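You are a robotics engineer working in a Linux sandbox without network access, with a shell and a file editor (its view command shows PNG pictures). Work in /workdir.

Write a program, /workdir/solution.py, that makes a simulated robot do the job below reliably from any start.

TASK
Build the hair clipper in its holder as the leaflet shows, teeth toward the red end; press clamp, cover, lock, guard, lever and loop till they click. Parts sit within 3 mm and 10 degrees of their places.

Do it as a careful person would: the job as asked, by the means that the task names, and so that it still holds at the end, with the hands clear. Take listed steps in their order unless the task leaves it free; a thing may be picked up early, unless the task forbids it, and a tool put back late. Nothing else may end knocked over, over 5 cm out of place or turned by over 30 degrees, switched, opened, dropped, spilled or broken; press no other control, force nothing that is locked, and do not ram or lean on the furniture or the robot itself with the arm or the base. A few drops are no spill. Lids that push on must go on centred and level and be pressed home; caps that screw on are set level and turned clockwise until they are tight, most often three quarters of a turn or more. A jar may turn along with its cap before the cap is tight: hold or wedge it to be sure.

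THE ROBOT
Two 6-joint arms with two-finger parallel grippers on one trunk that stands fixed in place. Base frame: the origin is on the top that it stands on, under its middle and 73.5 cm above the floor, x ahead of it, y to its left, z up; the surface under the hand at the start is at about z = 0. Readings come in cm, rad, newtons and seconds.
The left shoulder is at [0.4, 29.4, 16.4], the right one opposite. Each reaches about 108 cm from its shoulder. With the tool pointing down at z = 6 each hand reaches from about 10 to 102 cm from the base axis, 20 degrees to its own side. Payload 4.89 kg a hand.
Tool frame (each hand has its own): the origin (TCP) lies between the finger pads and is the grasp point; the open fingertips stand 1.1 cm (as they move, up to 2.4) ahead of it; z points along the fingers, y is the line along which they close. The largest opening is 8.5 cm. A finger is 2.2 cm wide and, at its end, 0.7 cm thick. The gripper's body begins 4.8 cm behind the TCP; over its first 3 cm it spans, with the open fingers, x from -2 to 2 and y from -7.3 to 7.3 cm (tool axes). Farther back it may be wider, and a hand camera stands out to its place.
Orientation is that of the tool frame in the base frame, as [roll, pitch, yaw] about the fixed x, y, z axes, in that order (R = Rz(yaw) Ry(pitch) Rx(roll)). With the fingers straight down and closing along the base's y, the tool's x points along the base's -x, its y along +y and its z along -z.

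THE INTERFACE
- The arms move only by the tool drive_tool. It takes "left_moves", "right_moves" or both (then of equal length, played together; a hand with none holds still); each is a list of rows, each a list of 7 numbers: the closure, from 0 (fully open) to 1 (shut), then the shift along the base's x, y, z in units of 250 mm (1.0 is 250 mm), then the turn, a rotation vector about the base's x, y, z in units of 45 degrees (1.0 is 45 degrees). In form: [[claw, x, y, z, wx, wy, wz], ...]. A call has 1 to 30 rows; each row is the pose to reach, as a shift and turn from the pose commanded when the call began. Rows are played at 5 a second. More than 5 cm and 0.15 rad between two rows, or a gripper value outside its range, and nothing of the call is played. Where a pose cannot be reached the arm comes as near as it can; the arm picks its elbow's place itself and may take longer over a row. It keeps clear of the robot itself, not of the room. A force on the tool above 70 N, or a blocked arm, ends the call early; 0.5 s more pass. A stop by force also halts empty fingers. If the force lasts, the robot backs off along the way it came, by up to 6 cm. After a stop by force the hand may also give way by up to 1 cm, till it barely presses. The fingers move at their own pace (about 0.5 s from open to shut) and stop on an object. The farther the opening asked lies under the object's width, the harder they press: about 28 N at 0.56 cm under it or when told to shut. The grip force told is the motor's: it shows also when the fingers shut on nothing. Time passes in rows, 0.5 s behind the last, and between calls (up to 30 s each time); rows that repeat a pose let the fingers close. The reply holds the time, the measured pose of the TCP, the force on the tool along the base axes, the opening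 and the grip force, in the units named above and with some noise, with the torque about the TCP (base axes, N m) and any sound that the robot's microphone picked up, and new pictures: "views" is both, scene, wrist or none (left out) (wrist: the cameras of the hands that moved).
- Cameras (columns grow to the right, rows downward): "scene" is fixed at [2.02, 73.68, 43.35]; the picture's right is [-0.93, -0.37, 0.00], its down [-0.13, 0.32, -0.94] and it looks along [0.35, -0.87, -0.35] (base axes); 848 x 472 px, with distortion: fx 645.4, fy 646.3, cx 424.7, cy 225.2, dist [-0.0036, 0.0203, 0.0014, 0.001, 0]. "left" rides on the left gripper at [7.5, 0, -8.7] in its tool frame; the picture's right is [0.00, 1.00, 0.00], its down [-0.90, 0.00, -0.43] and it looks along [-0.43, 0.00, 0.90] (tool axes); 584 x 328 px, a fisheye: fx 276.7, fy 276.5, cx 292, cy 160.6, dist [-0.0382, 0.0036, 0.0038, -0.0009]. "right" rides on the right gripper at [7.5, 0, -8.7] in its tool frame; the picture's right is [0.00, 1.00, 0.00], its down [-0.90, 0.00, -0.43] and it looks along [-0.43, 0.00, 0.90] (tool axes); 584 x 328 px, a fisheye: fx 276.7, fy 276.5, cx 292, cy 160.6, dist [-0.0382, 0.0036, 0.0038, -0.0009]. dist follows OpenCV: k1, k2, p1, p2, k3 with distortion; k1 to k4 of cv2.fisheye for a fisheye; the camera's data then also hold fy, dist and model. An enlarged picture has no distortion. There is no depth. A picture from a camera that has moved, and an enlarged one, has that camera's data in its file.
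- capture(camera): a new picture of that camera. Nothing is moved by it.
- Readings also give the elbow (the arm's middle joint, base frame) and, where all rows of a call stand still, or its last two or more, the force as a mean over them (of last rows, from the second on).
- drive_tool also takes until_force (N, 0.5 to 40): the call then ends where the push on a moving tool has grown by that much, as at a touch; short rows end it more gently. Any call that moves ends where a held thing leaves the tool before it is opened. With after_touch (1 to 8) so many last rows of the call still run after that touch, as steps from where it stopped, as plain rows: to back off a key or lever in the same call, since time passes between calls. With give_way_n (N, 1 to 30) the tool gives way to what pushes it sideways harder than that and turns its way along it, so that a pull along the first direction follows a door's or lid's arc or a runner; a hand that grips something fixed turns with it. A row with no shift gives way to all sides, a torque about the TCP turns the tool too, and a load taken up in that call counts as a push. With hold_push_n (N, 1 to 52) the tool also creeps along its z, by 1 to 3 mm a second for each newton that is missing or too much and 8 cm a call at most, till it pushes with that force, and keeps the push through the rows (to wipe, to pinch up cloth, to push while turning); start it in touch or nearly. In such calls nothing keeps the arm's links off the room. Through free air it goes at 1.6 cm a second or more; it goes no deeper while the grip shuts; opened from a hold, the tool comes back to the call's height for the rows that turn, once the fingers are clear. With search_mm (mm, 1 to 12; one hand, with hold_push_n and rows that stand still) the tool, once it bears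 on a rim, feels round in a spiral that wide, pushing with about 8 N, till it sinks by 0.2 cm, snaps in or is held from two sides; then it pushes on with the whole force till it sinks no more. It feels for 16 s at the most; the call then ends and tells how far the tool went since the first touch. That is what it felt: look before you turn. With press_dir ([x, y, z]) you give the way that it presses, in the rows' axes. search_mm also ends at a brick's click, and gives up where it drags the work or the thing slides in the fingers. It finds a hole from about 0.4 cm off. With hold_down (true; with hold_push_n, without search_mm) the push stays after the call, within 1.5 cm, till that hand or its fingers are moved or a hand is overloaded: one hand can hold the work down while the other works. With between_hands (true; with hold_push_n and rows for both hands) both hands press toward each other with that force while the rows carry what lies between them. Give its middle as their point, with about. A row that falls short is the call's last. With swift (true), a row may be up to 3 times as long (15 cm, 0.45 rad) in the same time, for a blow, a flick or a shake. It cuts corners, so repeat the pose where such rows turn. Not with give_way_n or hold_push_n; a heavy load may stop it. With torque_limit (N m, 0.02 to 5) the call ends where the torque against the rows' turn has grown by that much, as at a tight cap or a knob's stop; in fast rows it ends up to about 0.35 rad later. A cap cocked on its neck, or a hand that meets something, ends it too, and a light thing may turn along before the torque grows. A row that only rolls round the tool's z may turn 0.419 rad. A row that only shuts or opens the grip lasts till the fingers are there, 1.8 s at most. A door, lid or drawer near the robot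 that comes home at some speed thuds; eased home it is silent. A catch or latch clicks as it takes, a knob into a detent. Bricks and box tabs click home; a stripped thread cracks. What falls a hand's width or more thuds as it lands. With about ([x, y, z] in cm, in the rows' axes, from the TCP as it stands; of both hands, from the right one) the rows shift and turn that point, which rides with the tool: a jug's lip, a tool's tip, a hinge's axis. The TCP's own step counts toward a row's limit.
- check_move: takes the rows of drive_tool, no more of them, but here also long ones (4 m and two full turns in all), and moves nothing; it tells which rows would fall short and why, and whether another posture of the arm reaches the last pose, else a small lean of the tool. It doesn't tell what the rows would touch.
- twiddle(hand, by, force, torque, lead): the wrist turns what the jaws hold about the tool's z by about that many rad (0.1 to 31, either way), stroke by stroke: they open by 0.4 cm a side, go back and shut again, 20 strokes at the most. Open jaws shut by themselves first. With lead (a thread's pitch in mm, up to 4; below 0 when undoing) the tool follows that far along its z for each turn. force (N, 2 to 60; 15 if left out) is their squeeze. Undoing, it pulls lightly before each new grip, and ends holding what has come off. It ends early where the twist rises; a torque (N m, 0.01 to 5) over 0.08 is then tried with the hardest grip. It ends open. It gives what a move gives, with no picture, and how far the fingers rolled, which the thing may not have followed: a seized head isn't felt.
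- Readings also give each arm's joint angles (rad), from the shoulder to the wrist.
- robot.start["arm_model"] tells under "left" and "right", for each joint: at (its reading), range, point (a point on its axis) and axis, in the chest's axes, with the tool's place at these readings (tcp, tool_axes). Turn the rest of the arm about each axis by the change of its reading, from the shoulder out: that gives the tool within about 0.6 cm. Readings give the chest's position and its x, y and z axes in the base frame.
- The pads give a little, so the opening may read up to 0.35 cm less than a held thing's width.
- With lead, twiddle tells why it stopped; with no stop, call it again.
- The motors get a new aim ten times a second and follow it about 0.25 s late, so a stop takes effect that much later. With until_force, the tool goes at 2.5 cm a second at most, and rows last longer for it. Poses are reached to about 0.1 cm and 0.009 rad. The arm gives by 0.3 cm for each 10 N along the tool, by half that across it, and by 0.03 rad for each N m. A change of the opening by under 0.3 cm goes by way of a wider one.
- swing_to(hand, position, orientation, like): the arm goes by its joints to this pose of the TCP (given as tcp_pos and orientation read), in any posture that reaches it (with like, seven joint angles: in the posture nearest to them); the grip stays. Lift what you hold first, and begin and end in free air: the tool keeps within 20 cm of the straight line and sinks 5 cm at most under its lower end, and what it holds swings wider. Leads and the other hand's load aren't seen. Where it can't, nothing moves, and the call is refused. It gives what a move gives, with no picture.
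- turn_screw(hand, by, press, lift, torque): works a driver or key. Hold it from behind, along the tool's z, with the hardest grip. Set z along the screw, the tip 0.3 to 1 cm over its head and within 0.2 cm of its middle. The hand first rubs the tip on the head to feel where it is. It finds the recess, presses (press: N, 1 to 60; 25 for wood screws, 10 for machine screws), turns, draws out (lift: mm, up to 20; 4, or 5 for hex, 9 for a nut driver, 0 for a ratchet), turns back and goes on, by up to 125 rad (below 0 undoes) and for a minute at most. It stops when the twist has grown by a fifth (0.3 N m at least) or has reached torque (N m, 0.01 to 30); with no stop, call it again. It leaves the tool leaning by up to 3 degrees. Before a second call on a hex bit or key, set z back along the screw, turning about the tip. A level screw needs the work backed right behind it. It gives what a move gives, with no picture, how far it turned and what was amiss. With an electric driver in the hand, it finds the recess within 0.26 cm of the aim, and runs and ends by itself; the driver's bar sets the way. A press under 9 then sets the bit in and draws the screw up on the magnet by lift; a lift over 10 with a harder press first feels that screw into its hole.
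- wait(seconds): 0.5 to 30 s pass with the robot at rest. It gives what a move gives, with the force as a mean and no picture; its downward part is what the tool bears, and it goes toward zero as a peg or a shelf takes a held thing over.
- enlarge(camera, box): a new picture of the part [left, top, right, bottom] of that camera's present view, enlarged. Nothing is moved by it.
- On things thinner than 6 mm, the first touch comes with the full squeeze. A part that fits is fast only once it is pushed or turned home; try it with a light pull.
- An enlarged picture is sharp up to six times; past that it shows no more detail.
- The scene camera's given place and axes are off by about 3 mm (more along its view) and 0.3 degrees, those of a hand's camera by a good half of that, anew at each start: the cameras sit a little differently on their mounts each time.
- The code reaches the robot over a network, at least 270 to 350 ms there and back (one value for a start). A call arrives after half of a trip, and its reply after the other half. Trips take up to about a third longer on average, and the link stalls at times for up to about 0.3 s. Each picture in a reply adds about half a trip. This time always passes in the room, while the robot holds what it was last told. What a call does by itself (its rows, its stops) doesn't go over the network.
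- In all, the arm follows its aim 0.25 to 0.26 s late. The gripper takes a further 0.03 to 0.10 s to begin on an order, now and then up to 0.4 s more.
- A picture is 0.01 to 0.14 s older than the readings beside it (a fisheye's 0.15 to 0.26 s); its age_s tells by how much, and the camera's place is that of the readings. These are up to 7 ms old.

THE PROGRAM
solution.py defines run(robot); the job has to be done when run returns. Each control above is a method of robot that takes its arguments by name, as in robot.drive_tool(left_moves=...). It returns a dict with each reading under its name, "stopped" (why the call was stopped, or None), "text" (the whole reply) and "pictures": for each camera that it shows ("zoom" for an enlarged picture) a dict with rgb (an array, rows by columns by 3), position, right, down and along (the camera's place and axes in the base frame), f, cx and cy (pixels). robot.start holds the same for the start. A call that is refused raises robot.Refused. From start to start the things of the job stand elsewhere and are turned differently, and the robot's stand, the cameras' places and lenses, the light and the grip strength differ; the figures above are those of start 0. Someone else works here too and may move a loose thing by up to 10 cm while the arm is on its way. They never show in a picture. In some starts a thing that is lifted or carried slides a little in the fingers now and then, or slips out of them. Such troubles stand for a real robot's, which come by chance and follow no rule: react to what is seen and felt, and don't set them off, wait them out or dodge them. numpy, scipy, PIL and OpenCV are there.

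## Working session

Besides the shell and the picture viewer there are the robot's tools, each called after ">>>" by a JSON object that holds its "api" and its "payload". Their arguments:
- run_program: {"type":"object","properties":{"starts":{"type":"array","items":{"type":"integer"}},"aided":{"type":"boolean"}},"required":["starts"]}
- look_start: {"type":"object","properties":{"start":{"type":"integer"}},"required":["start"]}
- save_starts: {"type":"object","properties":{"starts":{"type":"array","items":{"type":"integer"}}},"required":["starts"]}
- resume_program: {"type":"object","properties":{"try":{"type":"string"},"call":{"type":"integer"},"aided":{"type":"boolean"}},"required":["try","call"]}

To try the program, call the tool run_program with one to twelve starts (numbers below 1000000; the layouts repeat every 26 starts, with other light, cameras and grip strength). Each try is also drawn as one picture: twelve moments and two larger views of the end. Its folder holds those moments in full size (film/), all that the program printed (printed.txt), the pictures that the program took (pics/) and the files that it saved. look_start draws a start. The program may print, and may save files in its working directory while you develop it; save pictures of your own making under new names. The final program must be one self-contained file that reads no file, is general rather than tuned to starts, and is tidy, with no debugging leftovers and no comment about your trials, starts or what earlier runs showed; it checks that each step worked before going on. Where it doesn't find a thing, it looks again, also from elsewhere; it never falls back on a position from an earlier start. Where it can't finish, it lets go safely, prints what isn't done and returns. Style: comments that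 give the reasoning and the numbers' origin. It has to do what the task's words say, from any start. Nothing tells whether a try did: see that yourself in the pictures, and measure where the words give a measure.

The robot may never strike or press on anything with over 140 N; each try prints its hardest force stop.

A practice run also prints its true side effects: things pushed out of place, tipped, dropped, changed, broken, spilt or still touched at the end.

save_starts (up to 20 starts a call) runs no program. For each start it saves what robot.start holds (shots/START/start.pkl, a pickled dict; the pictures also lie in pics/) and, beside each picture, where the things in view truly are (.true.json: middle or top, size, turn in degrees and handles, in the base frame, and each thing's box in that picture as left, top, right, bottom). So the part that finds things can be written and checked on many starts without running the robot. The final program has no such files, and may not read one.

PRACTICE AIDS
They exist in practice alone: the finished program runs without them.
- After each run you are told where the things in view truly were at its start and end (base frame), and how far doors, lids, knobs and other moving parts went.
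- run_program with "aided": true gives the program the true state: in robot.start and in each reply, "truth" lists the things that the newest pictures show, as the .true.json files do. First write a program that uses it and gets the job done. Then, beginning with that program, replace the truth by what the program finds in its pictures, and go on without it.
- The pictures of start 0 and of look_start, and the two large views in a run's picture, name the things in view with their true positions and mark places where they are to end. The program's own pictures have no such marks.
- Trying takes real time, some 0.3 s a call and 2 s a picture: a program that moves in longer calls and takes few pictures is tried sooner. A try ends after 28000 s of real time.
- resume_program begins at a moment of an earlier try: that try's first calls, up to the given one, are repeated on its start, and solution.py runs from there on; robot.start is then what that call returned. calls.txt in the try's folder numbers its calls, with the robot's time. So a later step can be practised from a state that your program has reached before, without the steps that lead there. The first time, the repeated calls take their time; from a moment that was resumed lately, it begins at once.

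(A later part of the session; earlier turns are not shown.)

```bash
cd /workdir && cat src/40_arm.py src/50_room.py
```

```text
# ---------------------------------------------------------------- one arm

UPRIGHT = np.diag([-1.0, 1, -1, 1])     # between the tool's frame and the hand's
CAMERA_LEAN = np.radians(25.42)
CAMERA = np.array([[0, np.cos(CAMERA_LEAN), np.sin(CAMERA_LEAN), -7.5], [1, 0, 0, 0],
                   [0, np.sin(CAMERA_LEAN), -np.cos(CAMERA_LEAN), 8.73], [0, 0, 0, 1]])     # as built, hand's frame
OPEN = 8.5
WRIST_OFFSET = 13.4     # the tool stands this far beside the plane of the arm (arm_model)
HAND_BALLS = 14
WRIST_RANGE = 172.0     # the last joint's range is 175 degrees


def tip_depth(width):
    """How far the fingertips lie under the TCP: each rides on a 5.75 cm link, 1.1 cm deep when open."""
    return np.sqrt(5.749 ** 2 - (width / 2 - 0.55) ** 2) - 3.3


class Stopped(Exception):
    """A move through what should have been free air did not get to its end."""


class Slipped(Stopped):
    """What the hand held has left it."""


class Arm:
    """Moves one hand and takes its camera's pictures."""

    def __init__(self, robot, name):
        self.robot, self.name = robot, name
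        self.side = 1 if name == "left" else -1
        self.base = np.array(robot.start["arm_model"][name]["point"][0][:2], float)
        self.heard = ""
        self.read(robot.start)
        self.aim = self.pose.copy()
        self.opening = OPEN
        self.lens = robot.start["pictures"][name]
        self.mount = np.eye(4)      # how the camera really sits, from where it should

    def read(self, reply):
        self.reply = reply
        self.heard += " ".join(line for line in reply["text"].splitlines() if line.startswith("heard"))
        tool = np.eye(4)
        tool[:3, :3] = Rotation.from_euler("xyz", reply[self.name + "_orientation"]).as_matrix()
        tool[:3, 3] = reply[self.name + "_tcp_pos"]
        self.pose = tool @ UPRIGHT
        self.width = reply[self.name + "_width"]
        self.force = np.array(reply.get(self.name + "_mean force", reply[self.name + "_wrist_force"]), float)
        self.joints = np.array(reply[self.name + "_joint angles"], float)

    def heading(self, T):
        """The way that the arm's plane points when the hand is at T."""
        dx, dy = T[:2, 3] - self.base
        return np.degrees(np.arctan2(dy, dx) + self.side * np.arcsin(min(1, WRIST_OFFSET / np.hypot(dx, dy))))

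    def wrist(self, T):
        return wrap(yaw_of(T) - self.heading(T))

    def balls(self, T, opening):
        """Hand and arm at T as balls (x, y, z, radius), the hand's first; None where the arm can't reach."""
        hand = [(0, 0, z, 4.3) for z in (9, 13, 17, 21, 25)] + [(-8.2, 0, 9.5, 3.3)]
        for side in (1, -1):
            hand += [(0, side * (opening / 2 + 0.3), z, 1.2) for z in (-1.2, 0.5)]
            hand += [(0, side * (opening / 2 + 1.5), 2.8, 2.0), (0, side * (4.2 + 0.12 * opening), 6.2, 2.3)]
        hand = np.array(hand, float)
        hand[:, :3] = apply(T, hand[:, :3])
        # Link lengths are those of arm_model: 24.2 and 10 to the wrist, forearm 39.2, upper arm 42.5.
        head = apply(T, [0, 0, 24.2])
        plane = pose(*self.base, 16.4, self.heading(pose(*head)))
        along = plane[:3, :3].T @ T[:3, 2]
        link = 10 * unit(np.array([along[2], 0, -along[0]]))     # square to the hand, in the arm's plane
        x, _, z = apply(inv(plane), head) - link
        span = np.hypot(x, z)
        if not 15 < span < 80.5:
            return None
        rise = np.arctan2(z, x) + np.arccos((span ** 2 + 42.5 ** 2 - 39.2 ** 2) / (2 * span * 42.5))
        ex, ez, y = 42.5 * np.cos(rise), 42.5 * np.sin(rise), -self.side * WRIST_OFFSET
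        joints = np.array([(x + link[0], y, z + link[2], 4.5), (x, y, z, 5), (x, 0, z, 4.5), (ex, 0, ez, 5.5),
                           (ex, y, ez, 6.5), (0, y, 0, 6.5), (0, 0, 0, 7), (0, 0, -14, 7)])
        links = np.vstack([np.linspace(a, b, 2 + int(np.linalg.norm(b - a) / 5)) for a, b in zip(joints, joints[1:])])
        links[:, :3] = apply(plane, links[:, :3])
        return np.vstack([hand, links])

    def line(self, A, B, step=4.0):
        """Poses from A to B, eased at both ends; the wrist turns the way that its stops allow."""
        leans = [untwist(pose(yaw=-yaw_of(T)) @ T)[3:] for T in (A, B)]

        def at(f):
            T = pose(*(A[:3, 3] + f * (B[:3, 3] - A[:3, 3])))
            yaw = self.heading(T) + self.wrist(A) + f * (self.wrist(B) - self.wrist(A))
            return T @ pose(yaw=yaw) @ twist(np.r_[0, 0, 0, leans[0] + f * (leans[1] - leans[0])])
        marks = np.linspace(0, 1, 25)
        gaps = np.array([untwist(inv(at(a)) @ at(b)) for a, b in zip(marks, marks[1:])])
        # A row may be 5 cm and 0.15 rad long.
        cost = np.r_[0, np.cumsum(np.maximum(np.linalg.norm(gaps[:, :3], axis=1) / step,
                                             np.linalg.norm(gaps[:, 3:], axis=1) / 0.13) + 1e-9)]
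        pace = np.ones(int(np.ceil(cost[-1])))
        if len(pace) > 1:
            pace = np.r_[0.4, pace, 0.4]
        return [at(f) for f in np.interp(np.cumsum(pace) / pace.sum() * cost[-1], cost, marks)]

    def rows(self, poses):
        return [[float(x) for x in (1 - self.opening / OPEN, *(T[:3, 3] - self.aim[:3, 3]) / 25,
                                    *untwist(T @ inv(self.aim))[3:] / (np.pi / 4))] for T in poses]

    def play(self, poses, **options):
        """Drives through the poses; gives why that was stopped, or None."""
        for first in range(0, len(poses), 30):
            part = poses[first:first + 30]
            self.read(self.robot.drive_tool(**{self.name + "_moves": self.rows(part)}, **options))
            self.aim, why = part[-1], self.reply["stopped"]
            if why:
                self.aim = self.pose.copy()
                if "left the tool" in why:
                    raise Slipped(f"a part slipped out of the {self.name} hand")
                return why
        return None

    def go(self, *goals, step=4.0, **options):
        """Through free air by way of these poses."""
        poses = [self.aim]
        for goal in goals:
            poses += self.line(poses[-1], goal, step)
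        why = self.play(poses[1:] + poses[-1:], **options)
        if why or np.linalg.norm(self.pose[:3, 3] - goals[-1][:3, 3]) > 1.0:
            self.aim = self.pose.copy()
            raise Stopped(f"the {self.name} hand did not get where it should: {why}")

    def trim(self, goal, tolerance=0.04, tries=8):
        """The joints stick and land up to 0.1 cm off, but the readings are exact: correct until they agree."""
        for _ in range(tries):
            shift, turn = goal[:3, 3] - self.pose[:3, 3], untwist(goal @ inv(self.pose))[3:]
            close = np.linalg.norm(shift[:2]) < tolerance and abs(shift[2]) < 0.08 and np.abs(turn).max() < 0.012
            if close or np.linalg.norm(self.force) > 4:     # where something is in the way, it would only push
                return
            at = pose(*self.aim[:3, 3])
            self.play([at @ twist(0.8 * np.r_[shift, turn]) @ inv(at) @ self.aim])

    def fingers(self, opening):
        self.opening = float(np.clip(opening, 0, OPEN))
        with suppress(Slipped):     # the width tells whether they have closed on something
            self.play([self.aim] * 2)

    def can_reach(self, goal):
        rows = self.rows(self.line(self.aim, goal))
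        return "fall short" not in self.robot.check_move(**{self.name + "_moves": rows})["text"]

    def advance(self, way, force, step=0.15):
        """Moves by way (base axes) until the push has grown by force. The stop comes 0.25 s late, which with
        rows of 0.15 cm is 0.19 cm or 6 N."""
        start, way, count = self.aim, np.array(way, float), int(np.ceil(np.linalg.norm(way) / step))
        if self.play([pose(*way * k / count) @ start for k in range(1, count + 1)], until_force=force):
            # After a touch the robot's aim stays on the line.
            self.aim = pose(*unit(way) * (unit(way) @ (self.pose - start)[:3, 3])) @ start

    def feel_round(self):
        """Lets a thing that bears on a rim find its way in."""
        self.play([self.aim] * 3, hold_push_n=8, search_mm=2)
        self.aim = self.pose.copy()

    def view_of(self, picture):
        """The camera's pose is taken from the tool's readings, so that what is seen and what is reached agree."""
        return View(picture, self.pose @ CAMERA @ self.mount, [(hand_shape(self.width), self.pose)])

    def look(self):
        return self.view_of(self.robot.capture(camera=self.name)["pictures"][self.name])

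    def look_at(self, point, radius):
        """An enlarged picture of what lies within radius of the point."""
        whole = View(self.lens, self.pose @ CAMERA @ self.mount)
        half = np.clip(radius * whole.scale(point), 45, whole.size[1] / 2)
        middle = np.clip(whole.project(point), half, whole.size - half)
        box = [int(x) for x in np.r_[middle - half, middle + half]]
        return self.view_of(self.robot.enlarge(camera=self.name, box=box)["pictures"]["zoom"])
# ---------------------------------------------------------------- keeping clear

LEAFLET_SECTION = [(-9.65, 0), (9.65, 0), (5.65, 26.5)]     # its stand from the side, (y, z)
LEAFLET_HALF_WIDTH = 21.0
PEDESTAL = np.array([(0, 0, z, 5.0) for z in (2, 6, 10, 14)] + [(-1, 0, z, 3.0) for z in range(18, 60, 5)])
BUILT_HEIGHT = 7.2      # of the holder with the whole clipper in it
CARRY_HEIGHT = 8.5      # of the lowest thing that moves with the hand


def gap_between(balls, others):
    return (np.linalg.norm(balls[:, None, :3] - others[:, :3], axis=2) - balls[:, 3:] - others[:, 3]).min()


def gap_to(balls, T, ends, section):
    """Least gap from balls to a counter-clockwise convex section (y, z), drawn out along x between the ends."""
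    p = apply(inv(T), balls[:, :3])
    side = np.roll(section, -1, 0) - np.array(section)
    q = p[:, None, 1:] - section
    foot = np.clip((q * side).sum(2) / (side ** 2).sum(1), 0, 1)[..., None] * side
    across = np.linalg.norm(q - foot, axis=2).min(1)
    across[(side[:, 0] * q[..., 1] > side[:, 1] * q[..., 0]).all(1)] *= -1
    along = np.maximum(ends[0] - p[:, 0], p[:, 0] - ends[1])
    distance = np.where((across > 0) & (along > 0), np.hypot(across, along), np.maximum(across, along))
    return (distance - balls[:, 3]).min()


def gap_to_box(balls, T, low, high):
    return gap_to(balls, T, (low[0], high[0]),
                  [(low[1], low[2]), (high[1], low[2]), (high[1], high[2]), (low[1], high[2])])


class Room:
    """What a moving arm has to keep clear of; the robot itself guards only against its own body."""

    def __init__(self, arms):
        self.arms = arms
        self.leaflets = []
        # Walls stand just beyond the table's right and front edges; until seen, they are taken to be near.
        self.right, self.front = arms[1].base[1] - 8, 68.0

    def rest_pose(self, arm):
        """High up and turned inward, which swings the shoulder's motor back and out of the other hand's way."""
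        return pose(*arm.base, 0, -arm.side * 45) @ pose(26, -arm.side * WRIST_OFFSET, 67)

    def clearance(self, arm, T, opening, load=None, other_at=None):
        """The room to spare (cm) with the hand at T and the other at rest: toward the room, and toward the robot."""
        balls = arm.balls(T, opening)
        if balls is None or abs(arm.wrist(T)) > WRIST_RANGE:
            return np.array([-10.0, -10.0])
        hand, own = balls[:HAND_BALLS], balls[-12:]
        if load is not None:
            balls = np.vstack([balls, np.c_[apply(T, load), np.full(len(load), 0.5)]])
        other = self.arms[arm is self.arms[0]]
        others = other.balls(self.rest_pose(other) if other_at is None else other_at, OPEN)
        room = [(hand[:6, 2] - hand[:6, 3]).min() - 1.5, (balls[:-4, 1] - balls[:-4, 3]).min() - (self.right - 2),
                self.front + 2 - (balls[:, 0] + balls[:, 3]).max()]
        room += [gap_to(balls, leaflet, (-LEAFLET_HALF_WIDTH, LEAFLET_HALF_WIDTH), LEAFLET_SECTION) - 0.7
                 for leaflet in self.leaflets]
        # The margins toward the robot's own parts are those at which check_move begins to object.
        robot = [gap_between(balls, others) - 2.0, gap_between(balls, PEDESTAL), gap_between(hand, own) - 2.0]
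        return np.array([min(room), min(robot)])

    def ease(self, arm, T):
        """For choosing among poses that would all serve: the room to spare, of which 1 cm is enough."""
        return min(1, *self.clearance(arm, T, OPEN))

    def route(self, arm, goal, load=None):
        """Poses that lead to the goal: up or back along the fingers, across over everything low, and in again."""
        start, other = arm.aim, self.arms[arm is self.arms[0]]
        lowest = np.vstack([[(x, y, -2.5) for x in (-1.1, 1.1) for y in (-5, 5)]] + ([] if load is None else [load]))

        def raised(T, height, way):
            return pose(*way * max(0, height - apply(T, lowest)[:, 2].min()) / way[2]) @ T

        def spare(T):
            return self.clearance(arm, T, arm.opening, load, other.aim)

        def passable(stops, need):
            return all((spare(T) >= need).all() for A, B in zip(stops, stops[1:]) for T in arm.line(A, B, 3.0))
        if np.linalg.norm(np.cross(goal[:3, 3] - start[:3, 3], goal[:3, 2])) < 1.0 and \
                np.linalg.norm(untwist(inv(start) @ goal)[3:]) < 0.2:
            return [goal]
        ways = []
        for height in (CARRY_HEIGHT, 15, 30, 45, 56):
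            for back in {False, not (upright(start) and upright(goal))}:
                A, B = (raised(T, height, T[:3, 2] if back else np.array([0, 0, 1.0])) for T in (start, goal))
                ways.append([start, A, B, goal])
                for x, y, wrist in np.ndindex(3, 5, 2):
                    via = pose(20 + 10 * x, 12 * y - 24, max(height + 2.5, min(A[2, 3], B[2, 3])))
                    ways.append([start, A, via @ pose(yaw=arm.heading(via) + arm.wrist((A, B)[wrist])), B, goal])
        ways.sort(key=lambda way: len(way) + sum(np.linalg.norm((A - B)[:3, 3]) for A, B in zip(way, way[1:])))
        at_ends = np.minimum(spare(start), spare(goal))
        for enough, less in ((1.0, 0.3), (0.0, 0.6), (-1.0, 1.0)):
            for way in ways:
                if passable(way, np.minimum(enough, at_ends - less)):
                    return way[1:]
        raise Stopped(f"the {arm.name} hand has no free way")
```

```bash
cd /workdir && cat src/60_holds.py src/25_parts.py src/55_find.py
```

```text
# ---------------------------------------------------------------- choosing a hold

SPARE_OPENING = 1.2     # the fingers come down this much wider than the part
LOOK_HEIGHT = 10.0      # over the grip: from there the camera has the part near the middle of its picture
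LEANS = (-30, 60)       # how far the hand can lean at the table, toward its camera and away from it


def fingertips(hand, width):
    """The two ends of the line on which the fingertips end."""
    return apply(hand, [(x, 0, -tip_depth(width)) for x in (-1.1, 1.1)])


class Hold:
    """A way to take a part. turn: by how much it is taken as turned, where that looks the same. lean: of the hand
    against the part's own z. Only the part's own grip with no lean is direct: with any other the part is first
    moved to a better spot, and stood upright on the way."""

    def __init__(self, part, arm, turn, crosswise, flip, lean):
        self.part, self.arm, self.turn = part, arm, pose(yaw=turn)
        tips, self.width = part.cross if crosswise else part.grip
        # The hand leans about the part's middle, so that the pads cover it from any side.
        middle = pose(*tips[:2, 3], part.shape.middle[2], yaw_of(tips) + flip)
        self.tips = middle @ pitch(lean) @ pose(z=tips[2, 3] - middle[2, 3])
        self.key = (arm.name, crosswise, (turn + flip) % 360, lean)
        self.direct = not crosswise and not lean
        # Unflipped, the camera looks from the tail, with most of the shell in sight.
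        self.cost = (flip > 0) if self.direct else 20 + crosswise + abs(lean) / 5 + abs(lean - np.clip(lean, *LEANS))
        self.held = self.imprint = None     # once taken: the part's pose in the hand, and how it looks there
        self.misses = 0

    def hand(self, place):
        """The hand for the part at place. The fingertips may brush the table (3 N), or they ride up over a plate."""
        hand = place @ self.turn @ self.tips @ pose(z=tip_depth(self.width))
        return pose(z=max(0, -0.12 - fingertips(hand, self.width)[:, 2].min())) @ hand

    def trouble(self, hand, room, boxes):
        """What counts against this hand pose, from 0 up; infinite where it can't be. boxes: what stands around."""
        if abs(hand[2, 1]) > 0.3 or hand[2, 2] < 0.4:
            return np.inf
        opening, way = self.width + SPARE_OPENING, [hand @ pose(z=z) for z in (0, 5, LOOK_HEIGHT)]
        to_room, to_robot = np.min([room.clearance(self.arm, T, opening) for T in way], axis=0)
        # Of itself the robot keeps clear, and its balls are up to 3 cm too large: that is worth a try, as a last resort.
        if to_room < 0 or to_robot < -3:
            return np.inf
        balls = np.vstack([self.arm.balls(T, opening)[:HAND_BALLS] for T in way])
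        crowded = min((gap_to_box(balls, *box) for box in boxes), default=1.0)
        return 2 * max(0, 2 - min(to_room, to_robot)) + 25 * (to_robot < 0) + 60 * max(0, 0.3 - crowded)

    def trouble_at(self, place, room, boxes, seat):
        """The same for taking the part from its place, and to its seat."""
        trouble = self.trouble(self.hand(place), room, boxes)
        if self.direct and trouble < np.inf:
            at_seat = room.clearance(self.arm, self.hand(seat @ inv(self.turn)), self.width + SPARE_OPENING).min()
            trouble += 2 * max(0, 2 - at_seat) if at_seat > 0 else np.inf
        return trouble


def on_the_rest(part, place):
    return part.on_rest and upright(place) and place[2, 3] > REST_HEIGHT / 2


def holds_of(part, arms):
    return [Hold(part, arm, 360 * k // part.fold, crosswise, flip, lean)
            for arm in arms for k in range(part.fold) for crosswise in (False, True) for flip in (0, 180)
            for lean in range(-165, 181, 15)]


def best_hold(holds, place, room, boxes, seat, arm_at_work):
    best, least = None, np.inf
    for hold in sorted(holds, key=lambda hold: hold.cost + 2 * (hold.arm is not arm_at_work)):
        cost = hold.cost + 2 * (hold.arm is not arm_at_work)
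        if cost < least:
            cost += hold.trouble_at(place, room, boxes, seat)
            if cost < least:
                best, least = hold, cost
    return best
SHELL_IN_HOLDER = pose(-1.23, 0, 3.0)
REST_HEIGHT = 1.4       # the thin parts lie on a ribbed rest


class Part:
    """A part and how it is handled.

    seat: its place in the shell. grip: where the fingertips end on it, and
    what they span there. cross: the same for a second grip, to move it out of a tight spot.
    entry: how far over its seat it first meets anything. drop: how far over its seat it is let go, where the
    fingertips would meet the rim first. fold: in how many turns it looks the same. pivots: its hole lies so far
    beside the grip that it hides its pin from close by, and that 4 N on the pin turn it in the fingers.
    """

    def __init__(self, name, shape, seat, grip, cross, entry, drop=0.0, fold=1, clicks=False, on_rest=False,
                 pivots=False):
        self.name, self.shape, self.seat, self.grip, self.cross = name, shape, seat, grip, cross
        self.entry, self.drop, self.fold, self.clicks, self.on_rest = entry, drop, fold, clicks, on_rest
        self.pivots = pivots
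        self.low, self.high = shape.hull.min(0), shape.hull.max(0)
        self.box = self.low + (self.high - self.low) * np.array(list(np.ndindex(5, 2, 2))) / [4, 1, 1]
        self.fallen = False     # once it has, it may lie any way up

    def stances(self):
        standing = self.shape.stance(pose())
        stances = [standing, pose(z=REST_HEIGHT) @ standing] if self.on_rest else [standing]
        return stances + list(self.shape.tumbled()) if self.fallen else stances


def leaflet_steps():
    """The parts in the leaflet's order."""
    return [
        # Between the holder's side stops and clear of the lever's tab.
        Part("shell", shell_shape(), pose(), (pose(1.2, 0, 0.55), 4.5), (pose(-2, 0, 0.3), 4.5), 0.9),
        # The fingers stand ahead of the board's posts and over the ribs.
        Part("slider", slider_shape(), pose(0.65, 0, 0.38), (pose(0.75, 0, 0.62), 1.2), (pose(0, 0, 0.2), 1.2), 0.35,
             fold=4),
        # Held by its two tall components: it is too thin to be pinched off a table.
        Part("board", board_shape(), pose(0.65, 0, 1.47), (pose(0.7, 0.06, 0.3), 2.28), (pose(0.875, -0.4, 0.3, 90), 0.73),
             0.75, on_rest=True),
        Part("motor", motor_shape(), pose(3.75, 0, 0.38), (pose(0, 0, 1.0), 2.38), (pose(0.2, 0, 0.3, 90), 3.18), 0.7,
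             drop=0.23),
        Part("battery", battery_shape(), pose(-3.65, 0, 0.38), (pose(0.3, 0, 1.05), 2.6), (pose(0, 0, 0.3, 90), 4.8),
             0.9, drop=0.2),
        Part("clamp", clamp_shape(), pose(3.75, 0, 1.0), (pose(0, 0, 0.85), 3.15), (pose(0, 0, 0.5, 90), 1.2), 1.2,
             fold=2, clicks=True),
        Part("cover", cover_shape(), pose(0, 0, 1.6), (pose(-0.5, 0, 0.3), 4.55), (pose(-2, 0, 0.2), 4.55), 1.0,
             clicks=True),
        Part("block", pinned_shape(-0.9, 1.6, 1.7, 0.9), pose(7.05, 0, 1.6), (pose(0.35, 0, 0.2), 3.4),
             (pose(0.35, 0, 0.15, 90), 2.5), 1.9),
        Part("gold plate", pinned_shape(-0.8, 2.3, 2.0, 0.24, 0.5), pose(7.05, 0, 2.5), (pose(0.6, 0, -0.2), 4.0),
             (pose(1.0, 0, -0.12, 90), 3.6), 1.0, on_rest=True),
        Part("steel plate", pinned_shape(-1.0, 2.7, 2.3, 0.3, 0.5), pose(7.05, 0, 2.75), (pose(0.7, 0, -0.2), 4.6),
             (pose(1.1, 0, -0.12, 90), 4.2), 0.75, on_rest=True),
        Part("lock", lock_shape(), pose(7.05, 0, 3.05), (pose(0.25, 0, 0.25), 3.4), (pose(0, 0, 0.15, 90), 1.4), 0.45,
             fold=2, clicks=True),
        Part("guard", guard_shape(), pose(9.74, 0, 2.43), (pose(-0.6, 0, 0.15), 5.28), (pose(0, 0, 0.2, 90), 3.5), 0.65,
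             clicks=True),
        # Held by its ends: no finger fits between it and the cover.
        Part("lever", lever_shape(), pose(4.45, -3.05, 1.16), (pose(-1.4, -0.55, 0.2, 90), 4.0),
             (pose(-1.6, -0.1, 0.15), 0.6), 0.8, clicks=True),
        # Held by the large ring: beside the small one the fingers would meet the shell.
        Part("loop", loop_shape(), pose(-8.0, 0, 1.16), (pose(-1.435, 0, 0.15), 1.98), (pose(-0.92, 0, 0.15, 90), 3.0),
             0.8, clicks=True, pivots=True),
    ]


def hand_shape(width):
    """The fingers and their links, as far as they hide things from the hand's camera."""
    s, tip = Shape(1.0), -tip_depth(width)
    for side in (1, -1):
        s.box(-1.2, 1.2, side * (width / 2 - 0.02), side * (width / 2 + 0.85), tip - 0.05, tip + 4)
        s.box(-0.9, 0.9, side * width / 2, side * (width / 2 + 1.5), tip + 1.2, tip + 4, edges="")
        s.box(-2.0, 2.0, side * (width / 2 - 0.1), side * (width / 2 + 3.6), tip + 3.6, 8, edges="")
    s.box(-2.0, 2.0, -7, 7, 4.6, 8, edges="")
    return s.finish()


# ---------------------------------------------------------------- finding things on the table

TABLE_BACK = -4.0       # the robot stands at the table's back edge
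LEFT_END = 62.0         # of the part of the table that is searched
# The parts' mean colours against the table's, as tones_of gives them.
TONES = {"shell": (-.64, -.07, .1), "slider": (-.13, .57, -.51), "board": (-.17, -.28, -.2), "motor": (.23, -.03, 0),
         "battery": (.04, -.38, .5), "clamp": (.42, .07, -.88), "cover": (-.21, -.06, .06), "block": (.67, -.04, .01),
         "gold plate": (.24, .14, -.66), "steel plate": (.56, -.04, .04), "lock": (-.39, .8, -.02),
         "guard": (-.35, -.1, .11), "lever": (.36, -.07, .05), "loop": (-.24, -.61, .06)}


def log_colours(view, points):
    """The logarithm of the colour at each of a two-dimensional array of points, and which of them are in sight."""
    pixels = view.project(points)
    return np.log(view.sample(pixels) + 8), view.inside(pixels)


def find_leaflets(views):
    """The poses of the leaflets on their stands, by the rim of the bright paper against the dark table."""
    slope = unit(np.r_[0, np.subtract(LEAFLET_SECTION[2], LEAFLET_SECTION[0])])
    foot = np.r_[0, LEAFLET_SECTION[0][0], 0.3]
    rim = [(foot + [x, 0, 0], -slope) for x in np.linspace(-19, 19, 14)]
    # From outside the stand's foot plate ends the bright patch, from inside the sloping sheet does.
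    rim += [(foot + [side * LEAFLET_HALF_WIDTH, 0, 0] + way * d, np.array([side, 0, 0]))
            for side in (1, -1) for way in (slope, np.array([0, 1, 0])) for d in (2, 4, 6, 8)]
    points, outward = np.array(rim).transpose(1, 0, 2)

    def merits(places, offset):
        turns = Rotation.from_euler("z", places[:, 2:], degrees=True).as_matrix()
        merit = []
        for view in views:
            (inner, seen), (outer, also) = (log_colours(view, np.einsum("nij,kj->nki", turns, points + d * outward)
                                                        + (places * [1, 1, 0])[:, None]) for d in (-offset, offset))
            merit.append((np.clip((inner - outer).min(2) / 0.4, -1, 1) * (seen & also)).mean(1))
        return np.max(merit, axis=0)
    places = np.mgrid[40:72:1.5, -40:95:1.5, -105:-74:3.0].reshape(3, -1).T      # a leaflet faces the robot
    merit, found = merits(places, 1.3), []
    while len(found) < 2 and merit.max() > 0.3:
        near = places[merit.argmax()] + np.mgrid[-1.8:1.9:0.3, -1.8:1.9:0.3, -4:4.1:0.8].reshape(3, -1).T
        x, y, yaw = near[(merits(near, 0.4) + merits(near, 0.8)).argmax()]
        found.append(pose(x, y, 0, yaw))
        merit[np.abs(places[:, 1] - y) < 2 * LEAFLET_HALF_WIDTH] = 0
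    return found


def find_right_edge(view, base):
    """Where the table ends beyond the arm's base: the first line along which its colour steps."""
    ys = np.arange(base[1] - 6.5, base[1] - 28, -0.25)
    colours, _ = log_colours(view, np.array([[(x, y, 0) for x in np.arange(18, 50.0)] for y in ys]))
    steps = np.median(np.linalg.norm(colours[4:] - colours[:-4], axis=2), axis=1)
    return ys[2 + np.argmax(steps > min(0.1, 0.5 * steps.max()))]


def find_holder(view, shape):
    """The holder is the one wooden thing that is over 6 cm wide; its x points to the red end."""
    grid = np.mgrid[12:50:0.25, -40:40:0.25, 2:3].reshape(3, 152, 320).transpose(1, 2, 0)
    colours, seen = log_colours(view, grid)
    warmth = colours[..., 0] - colours[..., 2]
    wood = ((warmth > np.median(warmth) + 0.25) & seen).astype(np.uint8)
    wood = cv2.morphologyEx(cv2.morphologyEx(wood, cv2.MORPH_CLOSE, np.ones((3, 3))), cv2.MORPH_OPEN,
                            cv2.getStructuringElement(cv2.MORPH_ELLIPSE, (25, 25)))
    count, labels = cv2.connectedComponents(wood)
    T, quality = max((place_of(view, shape, pose(*grid[labels == label].mean(0)[:2]), 3, np.arange(0, 360, 2.0))
                      for label in range(1, count)), key=lambda f: f[1], default=(None, 0))
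    if quality < 0.2:
        return None
    ends = [T, T @ pose(yaw=180)]
    tops = [apply(end, [(x, y, 3.86) for x in (7.3, 7.9, 8.5) for y in (-0.8, 0, 0.8)]) for end in ends]
    colours, _ = log_colours(view, np.array(tops))
    return ends[(colours[..., 0] - colours[..., 1]).max(1).argmax()]


def free_table(view, room, balls, solids):
    """Which pixels show the table or what lies loose on it. balls: the arms. solids: (corners, pose)."""
    pixels = np.dstack(np.meshgrid(*(np.arange(n) for n in view.size)))
    x, y, _ = view.meet(pixels, 0).transpose(2, 0, 1)
    free = ((x > TABLE_BACK) & (x < room.front) & (y > room.right + 1) & (y < LEFT_END + 4)).astype(np.uint8)
    cube = np.array(list(np.ndindex(3, 3, 3))) - 1.0
    hulls = [ball[:3] + ball[3] * unit(cube) for ball in balls] + [apply(T, corners) for corners, T in solids]
    for hull in hulls:
        if ((hull - view.camera[:3, 3]) @ view.camera[:3, 2]).min() > 1:
            cv2.fillConvexPoly(free, cv2.convexHull(view.project(hull).astype(np.int32)), 0)
    return cv2.erode(free, np.ones((9, 9))) > 0


def spots(view, free):
    """The outlines (pixels) of what stands out from the table by its sharp edges."""
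    slope = np.linalg.norm(np.concatenate(np.gradient(np.log(view.smooth + 8), axis=(0, 1)), axis=2), axis=2)
    edges = ((slope > max(0.05, 4 * np.median(slope[free]))) & free).astype(np.uint8)
    edges = cv2.morphologyEx(edges, cv2.MORPH_CLOSE, np.ones((5, 5)))
    return [outline[:, 0] for outline in cv2.findContours(edges, cv2.RETR_EXTERNAL, cv2.CHAIN_APPROX_SIMPLE)[0]]


def tones_of(view, free):
    """Each pixel's colour against the table's, which takes out the light's: as brightness, redness and blueness."""
    colours = np.log(view.smooth + 8)
    red, green, blue = (colours - np.median(colours[free], axis=0)).transpose(2, 0, 1)
    return np.dstack([green, red - green, blue - green])


def off_tone(part, tone):
    """How unlike the part's a tone is, in units of what lamps and cameras do to it."""
    usual = np.array(TONES[part.name])
    return np.linalg.norm((tone - usual) / np.r_[0.22, 0.05 + 0.2 * np.abs(usual[1:]).max() * np.ones(2)], axis=-1)


def merit_of(view, tones, part, T, quality):
    """How well a fit explains the picture: the share of edges found, less for a wrong colour or what is cut off."""
    pixels = view.project(apply(T, part.shape.inner))
    seen = view.inside(pixels)
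    if seen.mean() < 0.5:
        return 0.0
    column, row = pixels[seen].astype(int).T
    return quality * seen.mean() * np.exp(-(off_tone(part, tones[row, column].mean(0)) / 4) ** 2)


def sightings(view, free, parts):
    """The ways to explain a spot on the table by one of the parts, as (merit, part, pose)."""
    tones, found = tones_of(view, free), []
    scale = view.scale(view.meet(view.size / 2, 0))
    marked = [(cv2.minAreaRect(view.meet(outline, 0.8)[:, :2].astype(np.float32)),
               np.nonzero(cv2.fillPoly(np.zeros(free.shape, np.uint8), [outline], 1))) for outline in spots(view, free)]
    for part, stance in [(part, stance) for part in parts for stance in part.stances()]:
        width, length = np.sort(np.ptp(apply(stance, part.shape.hull)[:, :2], axis=0))
        blurred = cv2.blur(tones, (1 + int(0.6 * width * scale),) * 2)
        turns = np.arange(0, 360 / part.fold if upright(stance) else 360, 4 if length > 6 else 9)
        for (middle, sides, _), (rows, columns) in marked:
            off = off_tone(part, blurred[rows, columns])
            if min(sides) < 0.7 * width or max(sides) < 0.7 * length or off.min() > 3:
                continue
            # Shadows make a spot about 2 cm larger than its part; a still larger one holds several things.
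            near, radius = middle, abs(max(sides) - length) / 2 + 0.5
            if radius > 2.3 + length / 4:
                near, radius = view.meet([columns[off.argmin()], rows[off.argmin()]], 1)[:2], length / 2 + 0.5
            found += [(merit_of(view, tones, part, T, quality), part, T)
                      for T, quality in placings(view, part.shape, pose(*near) @ stance, radius, turns, 2)]
    return found


def share_out(found, lying):
    """Adds to lying (part: pose) each part's best sighting that no better one has claimed."""
    for merit, part, T in sorted(found, key=lambda f: -f[0]):
        middle = np.r_[apply(T, part.shape.middle), 0][None]
        claimed = any(gap_to_box(middle, U, other.low - [0, 0, 3], other.high + [0, 0, 3]) < 0.3
                      for other, U in lying.items())
        if merit > 0.25 and part not in lying and not claimed:
            lying[part] = T


def recognised(view, part, near):
    """The pose of the part that lies within 2 cm of the point near, and the share of its edges that were found."""
    fits = [place_of(view, part.shape, pose(*near[:2]) @ stance, 2, np.arange(0, 360, 4.0)) for stance in part.stances()]
    # Several parts look the same upside down.
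    T, quality = max(fits, key=lambda f: f[1] + 0.05 * upright(f[0]))
    if part.name == "battery" and upright(T):
        # Its ends differ in little but the colour of the gold contact.
        colours, _ = log_colours(view, apply(T, [[(2.1, 0, 1.92), (-2.1, 0, 1.92)]]))
        T = T @ pose(yaw=180 * (colours[0, :, 0] - colours[0, :, 2]).argmax())
    return T, quality
```

```bash
cd /workdir && cat dev/hooks.py dev/odd.py dev/lg dev/exp4.py; ls runs | tail -30
```

```text
import pickle, time, json, sys, os
np.set_printoptions(precision=3,suppress=True,linewidth=200)
NAMES={'shell':'open clipper shell','slider':'switch slider','board':'circuit board','motor':'clipper motor','battery':'battery pack','clamp':'motor clamp','cover':'clipper cover','block':'drive block','gold plate':'gold comb plate','steel plate':'steel comb plate','lock':'plate lock','guard':'grey guard comb','lever':'taper lever','loop':'hanging loop'}
D=dict(n=0,part='-',view=None,items=[],truth={},t=0,resume=None,calls=0)
def save(name,v,**extra):
    d=dict(png=cv2.imencode('.png',v.rgb)[1],f=v.focal[0],fy=v.focal[1],cx=v.centre[0],cy=v.centre[1],camera=v.camera,**extra)
    if v.fisheye is not None: d.update(model='fisheye',dist=v.fisheye)
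    pickle.dump(d,open(name+'.pkl','wb'))
def flush():
    v=D['view']
    if v is None: return
    im=v.rgb[...,::-1].copy(); items=list({id(m):(m,T,h,q) for m,T,h,q in sorted(D['items'],key=lambda i:i[3])}.values())
    for (m,T,h,q),col in zip(items,[(255,0,255),(0,255,0),(0,255,255),(255,255,0)]*9):
        _,uv,_=v.edges_of(m,T,h)
        for p in uv[v.inside(uv)]: cv2.circle(im,tuple(np.round(p*16).astype(int).tolist()),12,col,-1,cv2.LINE_AA,4)
    cv2.putText(im,v.tag+' '+' '.join('%.2f'%i[3] for i in items),(4,20),0,.6,(0,255,255),1); cv2.imwrite(v.tag+'.jpg',im)
    save(v.tag,v,items=[(getattr(m,'name',''),T,q) for m,T,h,q in items],**v.extra); D.update(view=None,items=[])
_view_of=Arm.view_of
def view_of(self,picture):
    flush(); v=_view_of(self,picture); D['n']+=1; f=sys._getframe(2)
    while f.f_code.co_name in('close_view','site_view','look_at','look'): f=f.f_back
    v.tag='%03d_%s_%s'%(D['n'],D['part'].replace(' ','-'),f.f_code.co_name); D['view']=v
    v.extra=dict(hand=self.pose.copy(),width=self.width,truth=dict(D['truth']),arm=self.name); return v
Arm.view_of=view_of
_fit=fit
def fit(view,shape,start,spread,hiders=(),*a,**k):
    T,q=_fit(view,shape,start,spread,hiders,*a,**k)
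    if view is D['view']: D['items'].append((shape,T,list(hiders),q))
    return T,q
class Proxy:
    def __init__(s,r): s.r=r; s.start=r.start; s.Refused=r.Refused; s.note(r.start)
    def note(s,rep):
        for t in rep.get('truth') or []: D['truth'][t['name']]=t
        D['t']=rep.get('time',D['t'])
    def __getattr__(s,name):
        def call(**k):
            rep=getattr(s.r,name)(**k); s.note(rep); D['calls']+=1
            extra=[l for l in rep['text'].split('\n') if l and not l.startswith(('left_','right_','chest','time','picture','head pan')) and 'joints allow' not in l]
            if name not in('enlarge','capture') and extra and not(name=='check_move' and 'fall short' not in rep['text']):
                a='left' if 'left_moves' in k or k.get('hand')=='left' else 'right'
                print('      [%.0f %d]'%(D['t'],D['calls']),' '.join(extra).replace('; the commanded pose is now the measured one','').replace("the force on the tool changed by as much as was asked; the commanded pose now lies on the row's line, as far along as the tool got",'TOUCH')[:330],rep.get(a+'_wrist_force'),rep.get(a+'_width'))
            return rep
        return call
_init=Job.__init__
def init(self,robot):
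    if D['resume']:
        st=pickle.load(open(D['resume'],'rb')); px=Proxy(robot); now=px.start; px.start=st['start']; _init(self,px)
        for a,(aim,op,mount) in zip(self.arms,st['arms']): a.read(now); a.aim,a.opening,a.mount=aim,op,mount
        self.arm=self.arms[st['arm']]; self.room.leaflets,self.room.right,self.room.front=st['leaflets']; self.holder_at=st['H']; self.shell_in_holder=st['S']
        self.built=self.parts[:st['built']]; self.lying={p:st['lying'][p.name] for p in self.parts if p.name in st['lying']}; D['calls']=st['calls']
        self.rest={p:st['rest'][p.name] for p in self.parts if p.name in st.get('rest',{})}; self.survey=lambda:None
    else: _init(self,Proxy(robot))
    for p in self.parts: p.shape.name=p.name
    self.holder.name='holder'
Job.__init__=init
_build_in=Job.build_in
def build_in(self,part):
    D['part']=part.name; print('==',part.name,'t %.0f call %d'%(D['t'],D['calls']),'cpu %.0f'%time.process_time())
    pickle.dump(dict(start=self.robot.start,arms=[(a.aim,a.opening,a.mount) for a in self.arms],arm=self.arms.index(self.arm),leaflets=(self.room.leaflets,self.room.right,self.room.front),H=self.holder_at,S=self.shell_in_holder,
        built=len(self.built),lying={p.name:T for p,T in self.lying.items()},calls=D['calls'],more={},rest={p.name:T for p,T in self.rest.items()}),open('state_%s.pkl'%part.name.replace(' ','-'),'wb'))
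    try: return _build_in(self,part)
    finally:
        flush(); t=D['truth'].get(NAMES[part.name])
        if t: print('  truth in seat',(apply(inv(self.seat_of(part)),t['centre'])-part.shape.middle).round(2),'yaw %.0f'%wrap(t['yaw']-yaw_of(self.seat_of(part))),'tilt',t['tilt'],t['foot_top_z'])
Job.build_in=build_in
def wrapm(cls,name,show):
    f=getattr(cls,name)
    def g(self,*a,**k):
        r=f(self,*a,**k); show(self,r,*a); return r
    setattr(cls,name,g)
wrapm(Job,'calibrate',lambda s,r:print('  mount',s.arm.name,untwist(s.arm.mount)*[1,1,1,1e3,1e3,1e3],'holder',s.holder_at[:3,3],yaw_of(s.holder_at)))
wrapm(Job,'grasp',lambda s,r,p,h:print('  grasp',h.key,'w',s.arm.width,r and untwist(inv(h.hand(s.arm.pose@h.held@inv(h.turn)))@s.arm.pose),r and len(h.imprint.points)))
_inf=Job.in_fingers
def in_fingers(s,v):
    h=s.hold.held; s.hold.imprint.name='imprint'; r=_inf(s,v); c=pose(*apply(h,s.hold.part.shape.middle))
    print('  in fingers',r,untwist(inv(c)@s.hold.held@inv(h)@c).round(2),'q0 %.2f max %.2f'%(D['items'][0][3],max(i[3] for i in D['items'])),'w',s.arm.width); return r
Job.in_fingers=in_fingers
def show_seated(s,r,p):
    it=[i for i in D['items'] if i[0] is p.shape][-6:]
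    print('  seated',r,np.round([i[3] for i in it],2),'shell',untwist(s.shell_in_holder)[[0,1,5]])
wrapm(Job,'seated',show_seated)
wrapm(Job,'lower',lambda s,r,p,g:print('  lower',r,'off',(inv(s.holder_at)[:3,:3]@(s.arm.pose-g)[:3,3]).round(2),'F',s.arm.force,'w',s.arm.width))
wrapm(Job,'recognise',lambda s,r,p:print('  recognise',r,'q',np.round(sorted([i[3] for i in D['items']])[::-1][:3],2),err(s,p)))
wrapm(Job,'search',lambda s,r,p:print('  search',err(s,p)))
wrapm(Job,'move_aside',lambda s,r:print('  moved aside',s.arm.pose[:3,3].round(1),'lean %.0f'%np.degrees(np.arccos(s.arm.pose[2,2]))))
wrapm(Job,'survey',lambda s,r:print('  survey',[(T[:2,3].round(1).tolist(),round(yaw_of(T))) for T in s.room.leaflets],[(t['centre'][:2],t['yaw']) for n,t in D['truth'].items() if 'leaflet' in n],'right',s.room.right,'missing',[p.name for p in s.parts if p not in s.lying]))
def err(s,p):
    t=D['truth'].get(NAMES[p.name])
    if not t: return ''
    if p not in s.lying: return 'truth %s yaw %s tilt %s'%(t['centre'],t['yaw'],t['tilt'])
    return 'at %s err %s %.0f tilt %s est %.0f'%(t['centre'],(apply(s.lying[p],p.shape.middle)-t['centre'])[:2].round(1),wrap(yaw_of(s.lying[p])-t['yaw'],360/p.fold),t['tilt'],np.degrees(np.arccos(min(1,s.lying[p][2,2]))))
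_run=Job.run
def jrun(self):
    import io,contextlib,traceback
    log=open('log.txt','w',buffering=1)
    with contextlib.redirect_stdout(log):
        try: _run(self)
        except Exception: traceback.print_exc(file=log)
        flush()
    print(len(self.built),open('log.txt').read()[-120:] if len(self.built)<14 else 'all')
Job.run=jrun

_go=Arm.go
def go(self,*g,**k):
    try: return _go(self,*g,**k)
    except Stopped as e:
        print('  STOPPED at',self.pose[:3,3].round(1),'goals',[x[:3,3].round(1).tolist() for x in g],str(e)[-50:]); raise
Arm.go=go
import sys,re,glob
def short(l):
    l=re.sub(r'the (left|right) tool went since the first touch','went',l).replace('it sank and bears again, or is held from two sides','SANK')
    l=re.sub(r'stopped in row \d+ \((left|right) hand\):','',l); l=re.sub(r' +',' ',l).replace('[ ','[').replace(' ]',']'); l=re.sub(r'(?<!\d)0\.','.',l)
    return l.replace(' tilt 0','').replace('recognise','rec').replace('in fingers','inf').replace('the held thing left the tool','LEFT').strip()
if __name__=='__main__':
  lim=int(sys.argv[2]) if len(sys.argv)>2 else 14
  for d in sorted(glob.glob('runs/'+sys.argv[1]),key=lambda d:int(d.split('start')[1])):
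    t=open(d+'/log.txt').read(); print('#####',d[5:],re.findall(r'right (-\S+) missing (.*)',t))
    for b in t.split('\n== ')[1:]:
        L=b.split('\n'); m=re.search(r'seated \[(.*?)\] (\S+)',b)
        bad=b.count('recognise')!=1 or 'False' in re.sub(r"grasp \(.*?\)",'',b) or 'None' in b or 'STOP' in b or 'topped:' in b or 'pop' in b or not m or 'Trace' in b
        if m and not bad:
            v=[abs(float(x)) for x in m.group(1).split()]; bad=max(v[:2])>.2 or max(v[3:])>.06 or float(m.group(2))<(.25 if L[0].startswith('guard') else .5)
        tr=re.search(r'truth in seat \[(.*?)\] yaw (\S+) tilt (\S+)',b)
        if tr and not bad: bad=max(abs(float(x)) for x in tr.group(1).split())>.25 or float(tr.group(3))>4 or (abs(float(tr.group(2)))>6 and L[0].split()[0] not in('slider','clamp','lock'))
        if bad:
            out=[short(l) for l in L[1:] if l.strip() and not re.search(r'\] (heard: snap )?stopped in row.*TOUCH',l)]
            out=[re.sub(r'(grasp .* w \S+) \[.*','\\1',l) for l in out]
            print(' ==',L[0].split(' cpu')[0]); print('\n'.join('    '+l[:170] for l in (out if len(out)<=lim else out[:lim-3]+['...']+out[-3:])))
#!/bin/bash
# lg run [from-part] : short log
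sed -n "/^== ${2:-}/,\$p" runs/$1/log.txt | sed 's/the \(left\|right\) tool went since the first touch/went/; s/it sank and bears again, or is held from two sides/SANK/; s/stopped in row [0-9]* (\(left\|right\) hand)://; s/  */ /g' | cut -c1-${3:-220}
def xrun(self):
    P={p.name:p for p in self.parts}
    def trial(part,hold,depths):
        arm=self.arm; T=self.lying[part]; arm.opening=hold.width+1.2
        self.travel(hold.hand(T)@pose(z=10)); self.recognise(part); 
        for d in depths:
            T=self.lying[part]; self.travel(hold.hand(T)@pose(z=2.5))
            T,q=fit(self.close_view(part,T),part.shape,T,[.3,.3,0,0,0,.1]); self.lying[part]=T
            hand=T@hold.turn@hold.tips@pose(z=tip_depth(hold.width)); hand=pose(z=T[2,3]+d-fingertips(hand,hold.width)[0,2])@hand
            arm.go(pose(z=1)@hand); arm.trim(pose(z=1)@hand,.07); arm.advance(hand[:3,3]-arm.pose[:3,3],5,.4); arm.trim(hand,.05,5)
            z0=arm.pose[2,3]-hand[2,3]; arm.fingers(hold.width-SQUEEZE); w,f,z1=arm.width,arm.force,arm.pose[2,3]-hand[2,3]
            try: arm.go(pose(z=.6)@arm.aim); arm.go(pose(z=-.55)@arm.aim)
            except Stopped as e: print('   ',e)
            print(part.name,hold.key,'level',T[2,3].round(2),'d',d,'zerr %.2f %.2f'%(z0,z1),'w',w,'F',f,'after lift',arm.width,'q %.2f'%q)
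            arm.fingers(hold.width+1.2)
    def hold_of(part,cross):
        hs=[h for h in holds_of(part,[self.arm]) if h.crosswise==cross and h.key[3]==0]
        return min(hs,key=lambda h:h.trouble(h.hand(self.lying[part]),self.room,[]))
    def aside(part):
        self.holds=holds_of(part,self.arms)
        for _ in range(4):
            if self.hold is None: self.pick(part)
        self.move_aside()
    b=P['board']; b.cross=(pose(.88,.06,.25),2.28)


    aside(b); trial(b,hold_of(b,True),(.25,)); trial(b,hold_of(b,False),(-.03,-.09,-.15,-.25))
    g=P['gold plate']; aside(g); trial(g,hold_of(g,False),(.03,-.03,-.09,-.15))
_run=xrun
016_start39
016_start40
016_start44
016_start49
016_start50
016_start51
017_start1
017_start2
017_start3
017_start4
018_start1
019_start10
019_start11
019_start12
019_start13
019_start14
019_start15
019_start16
019_start5
019_start6
019_start7
019_start8
019_start9
020_start0
021_start5
022_start5
023_start17
023_start18
023_start19
023_start20
```

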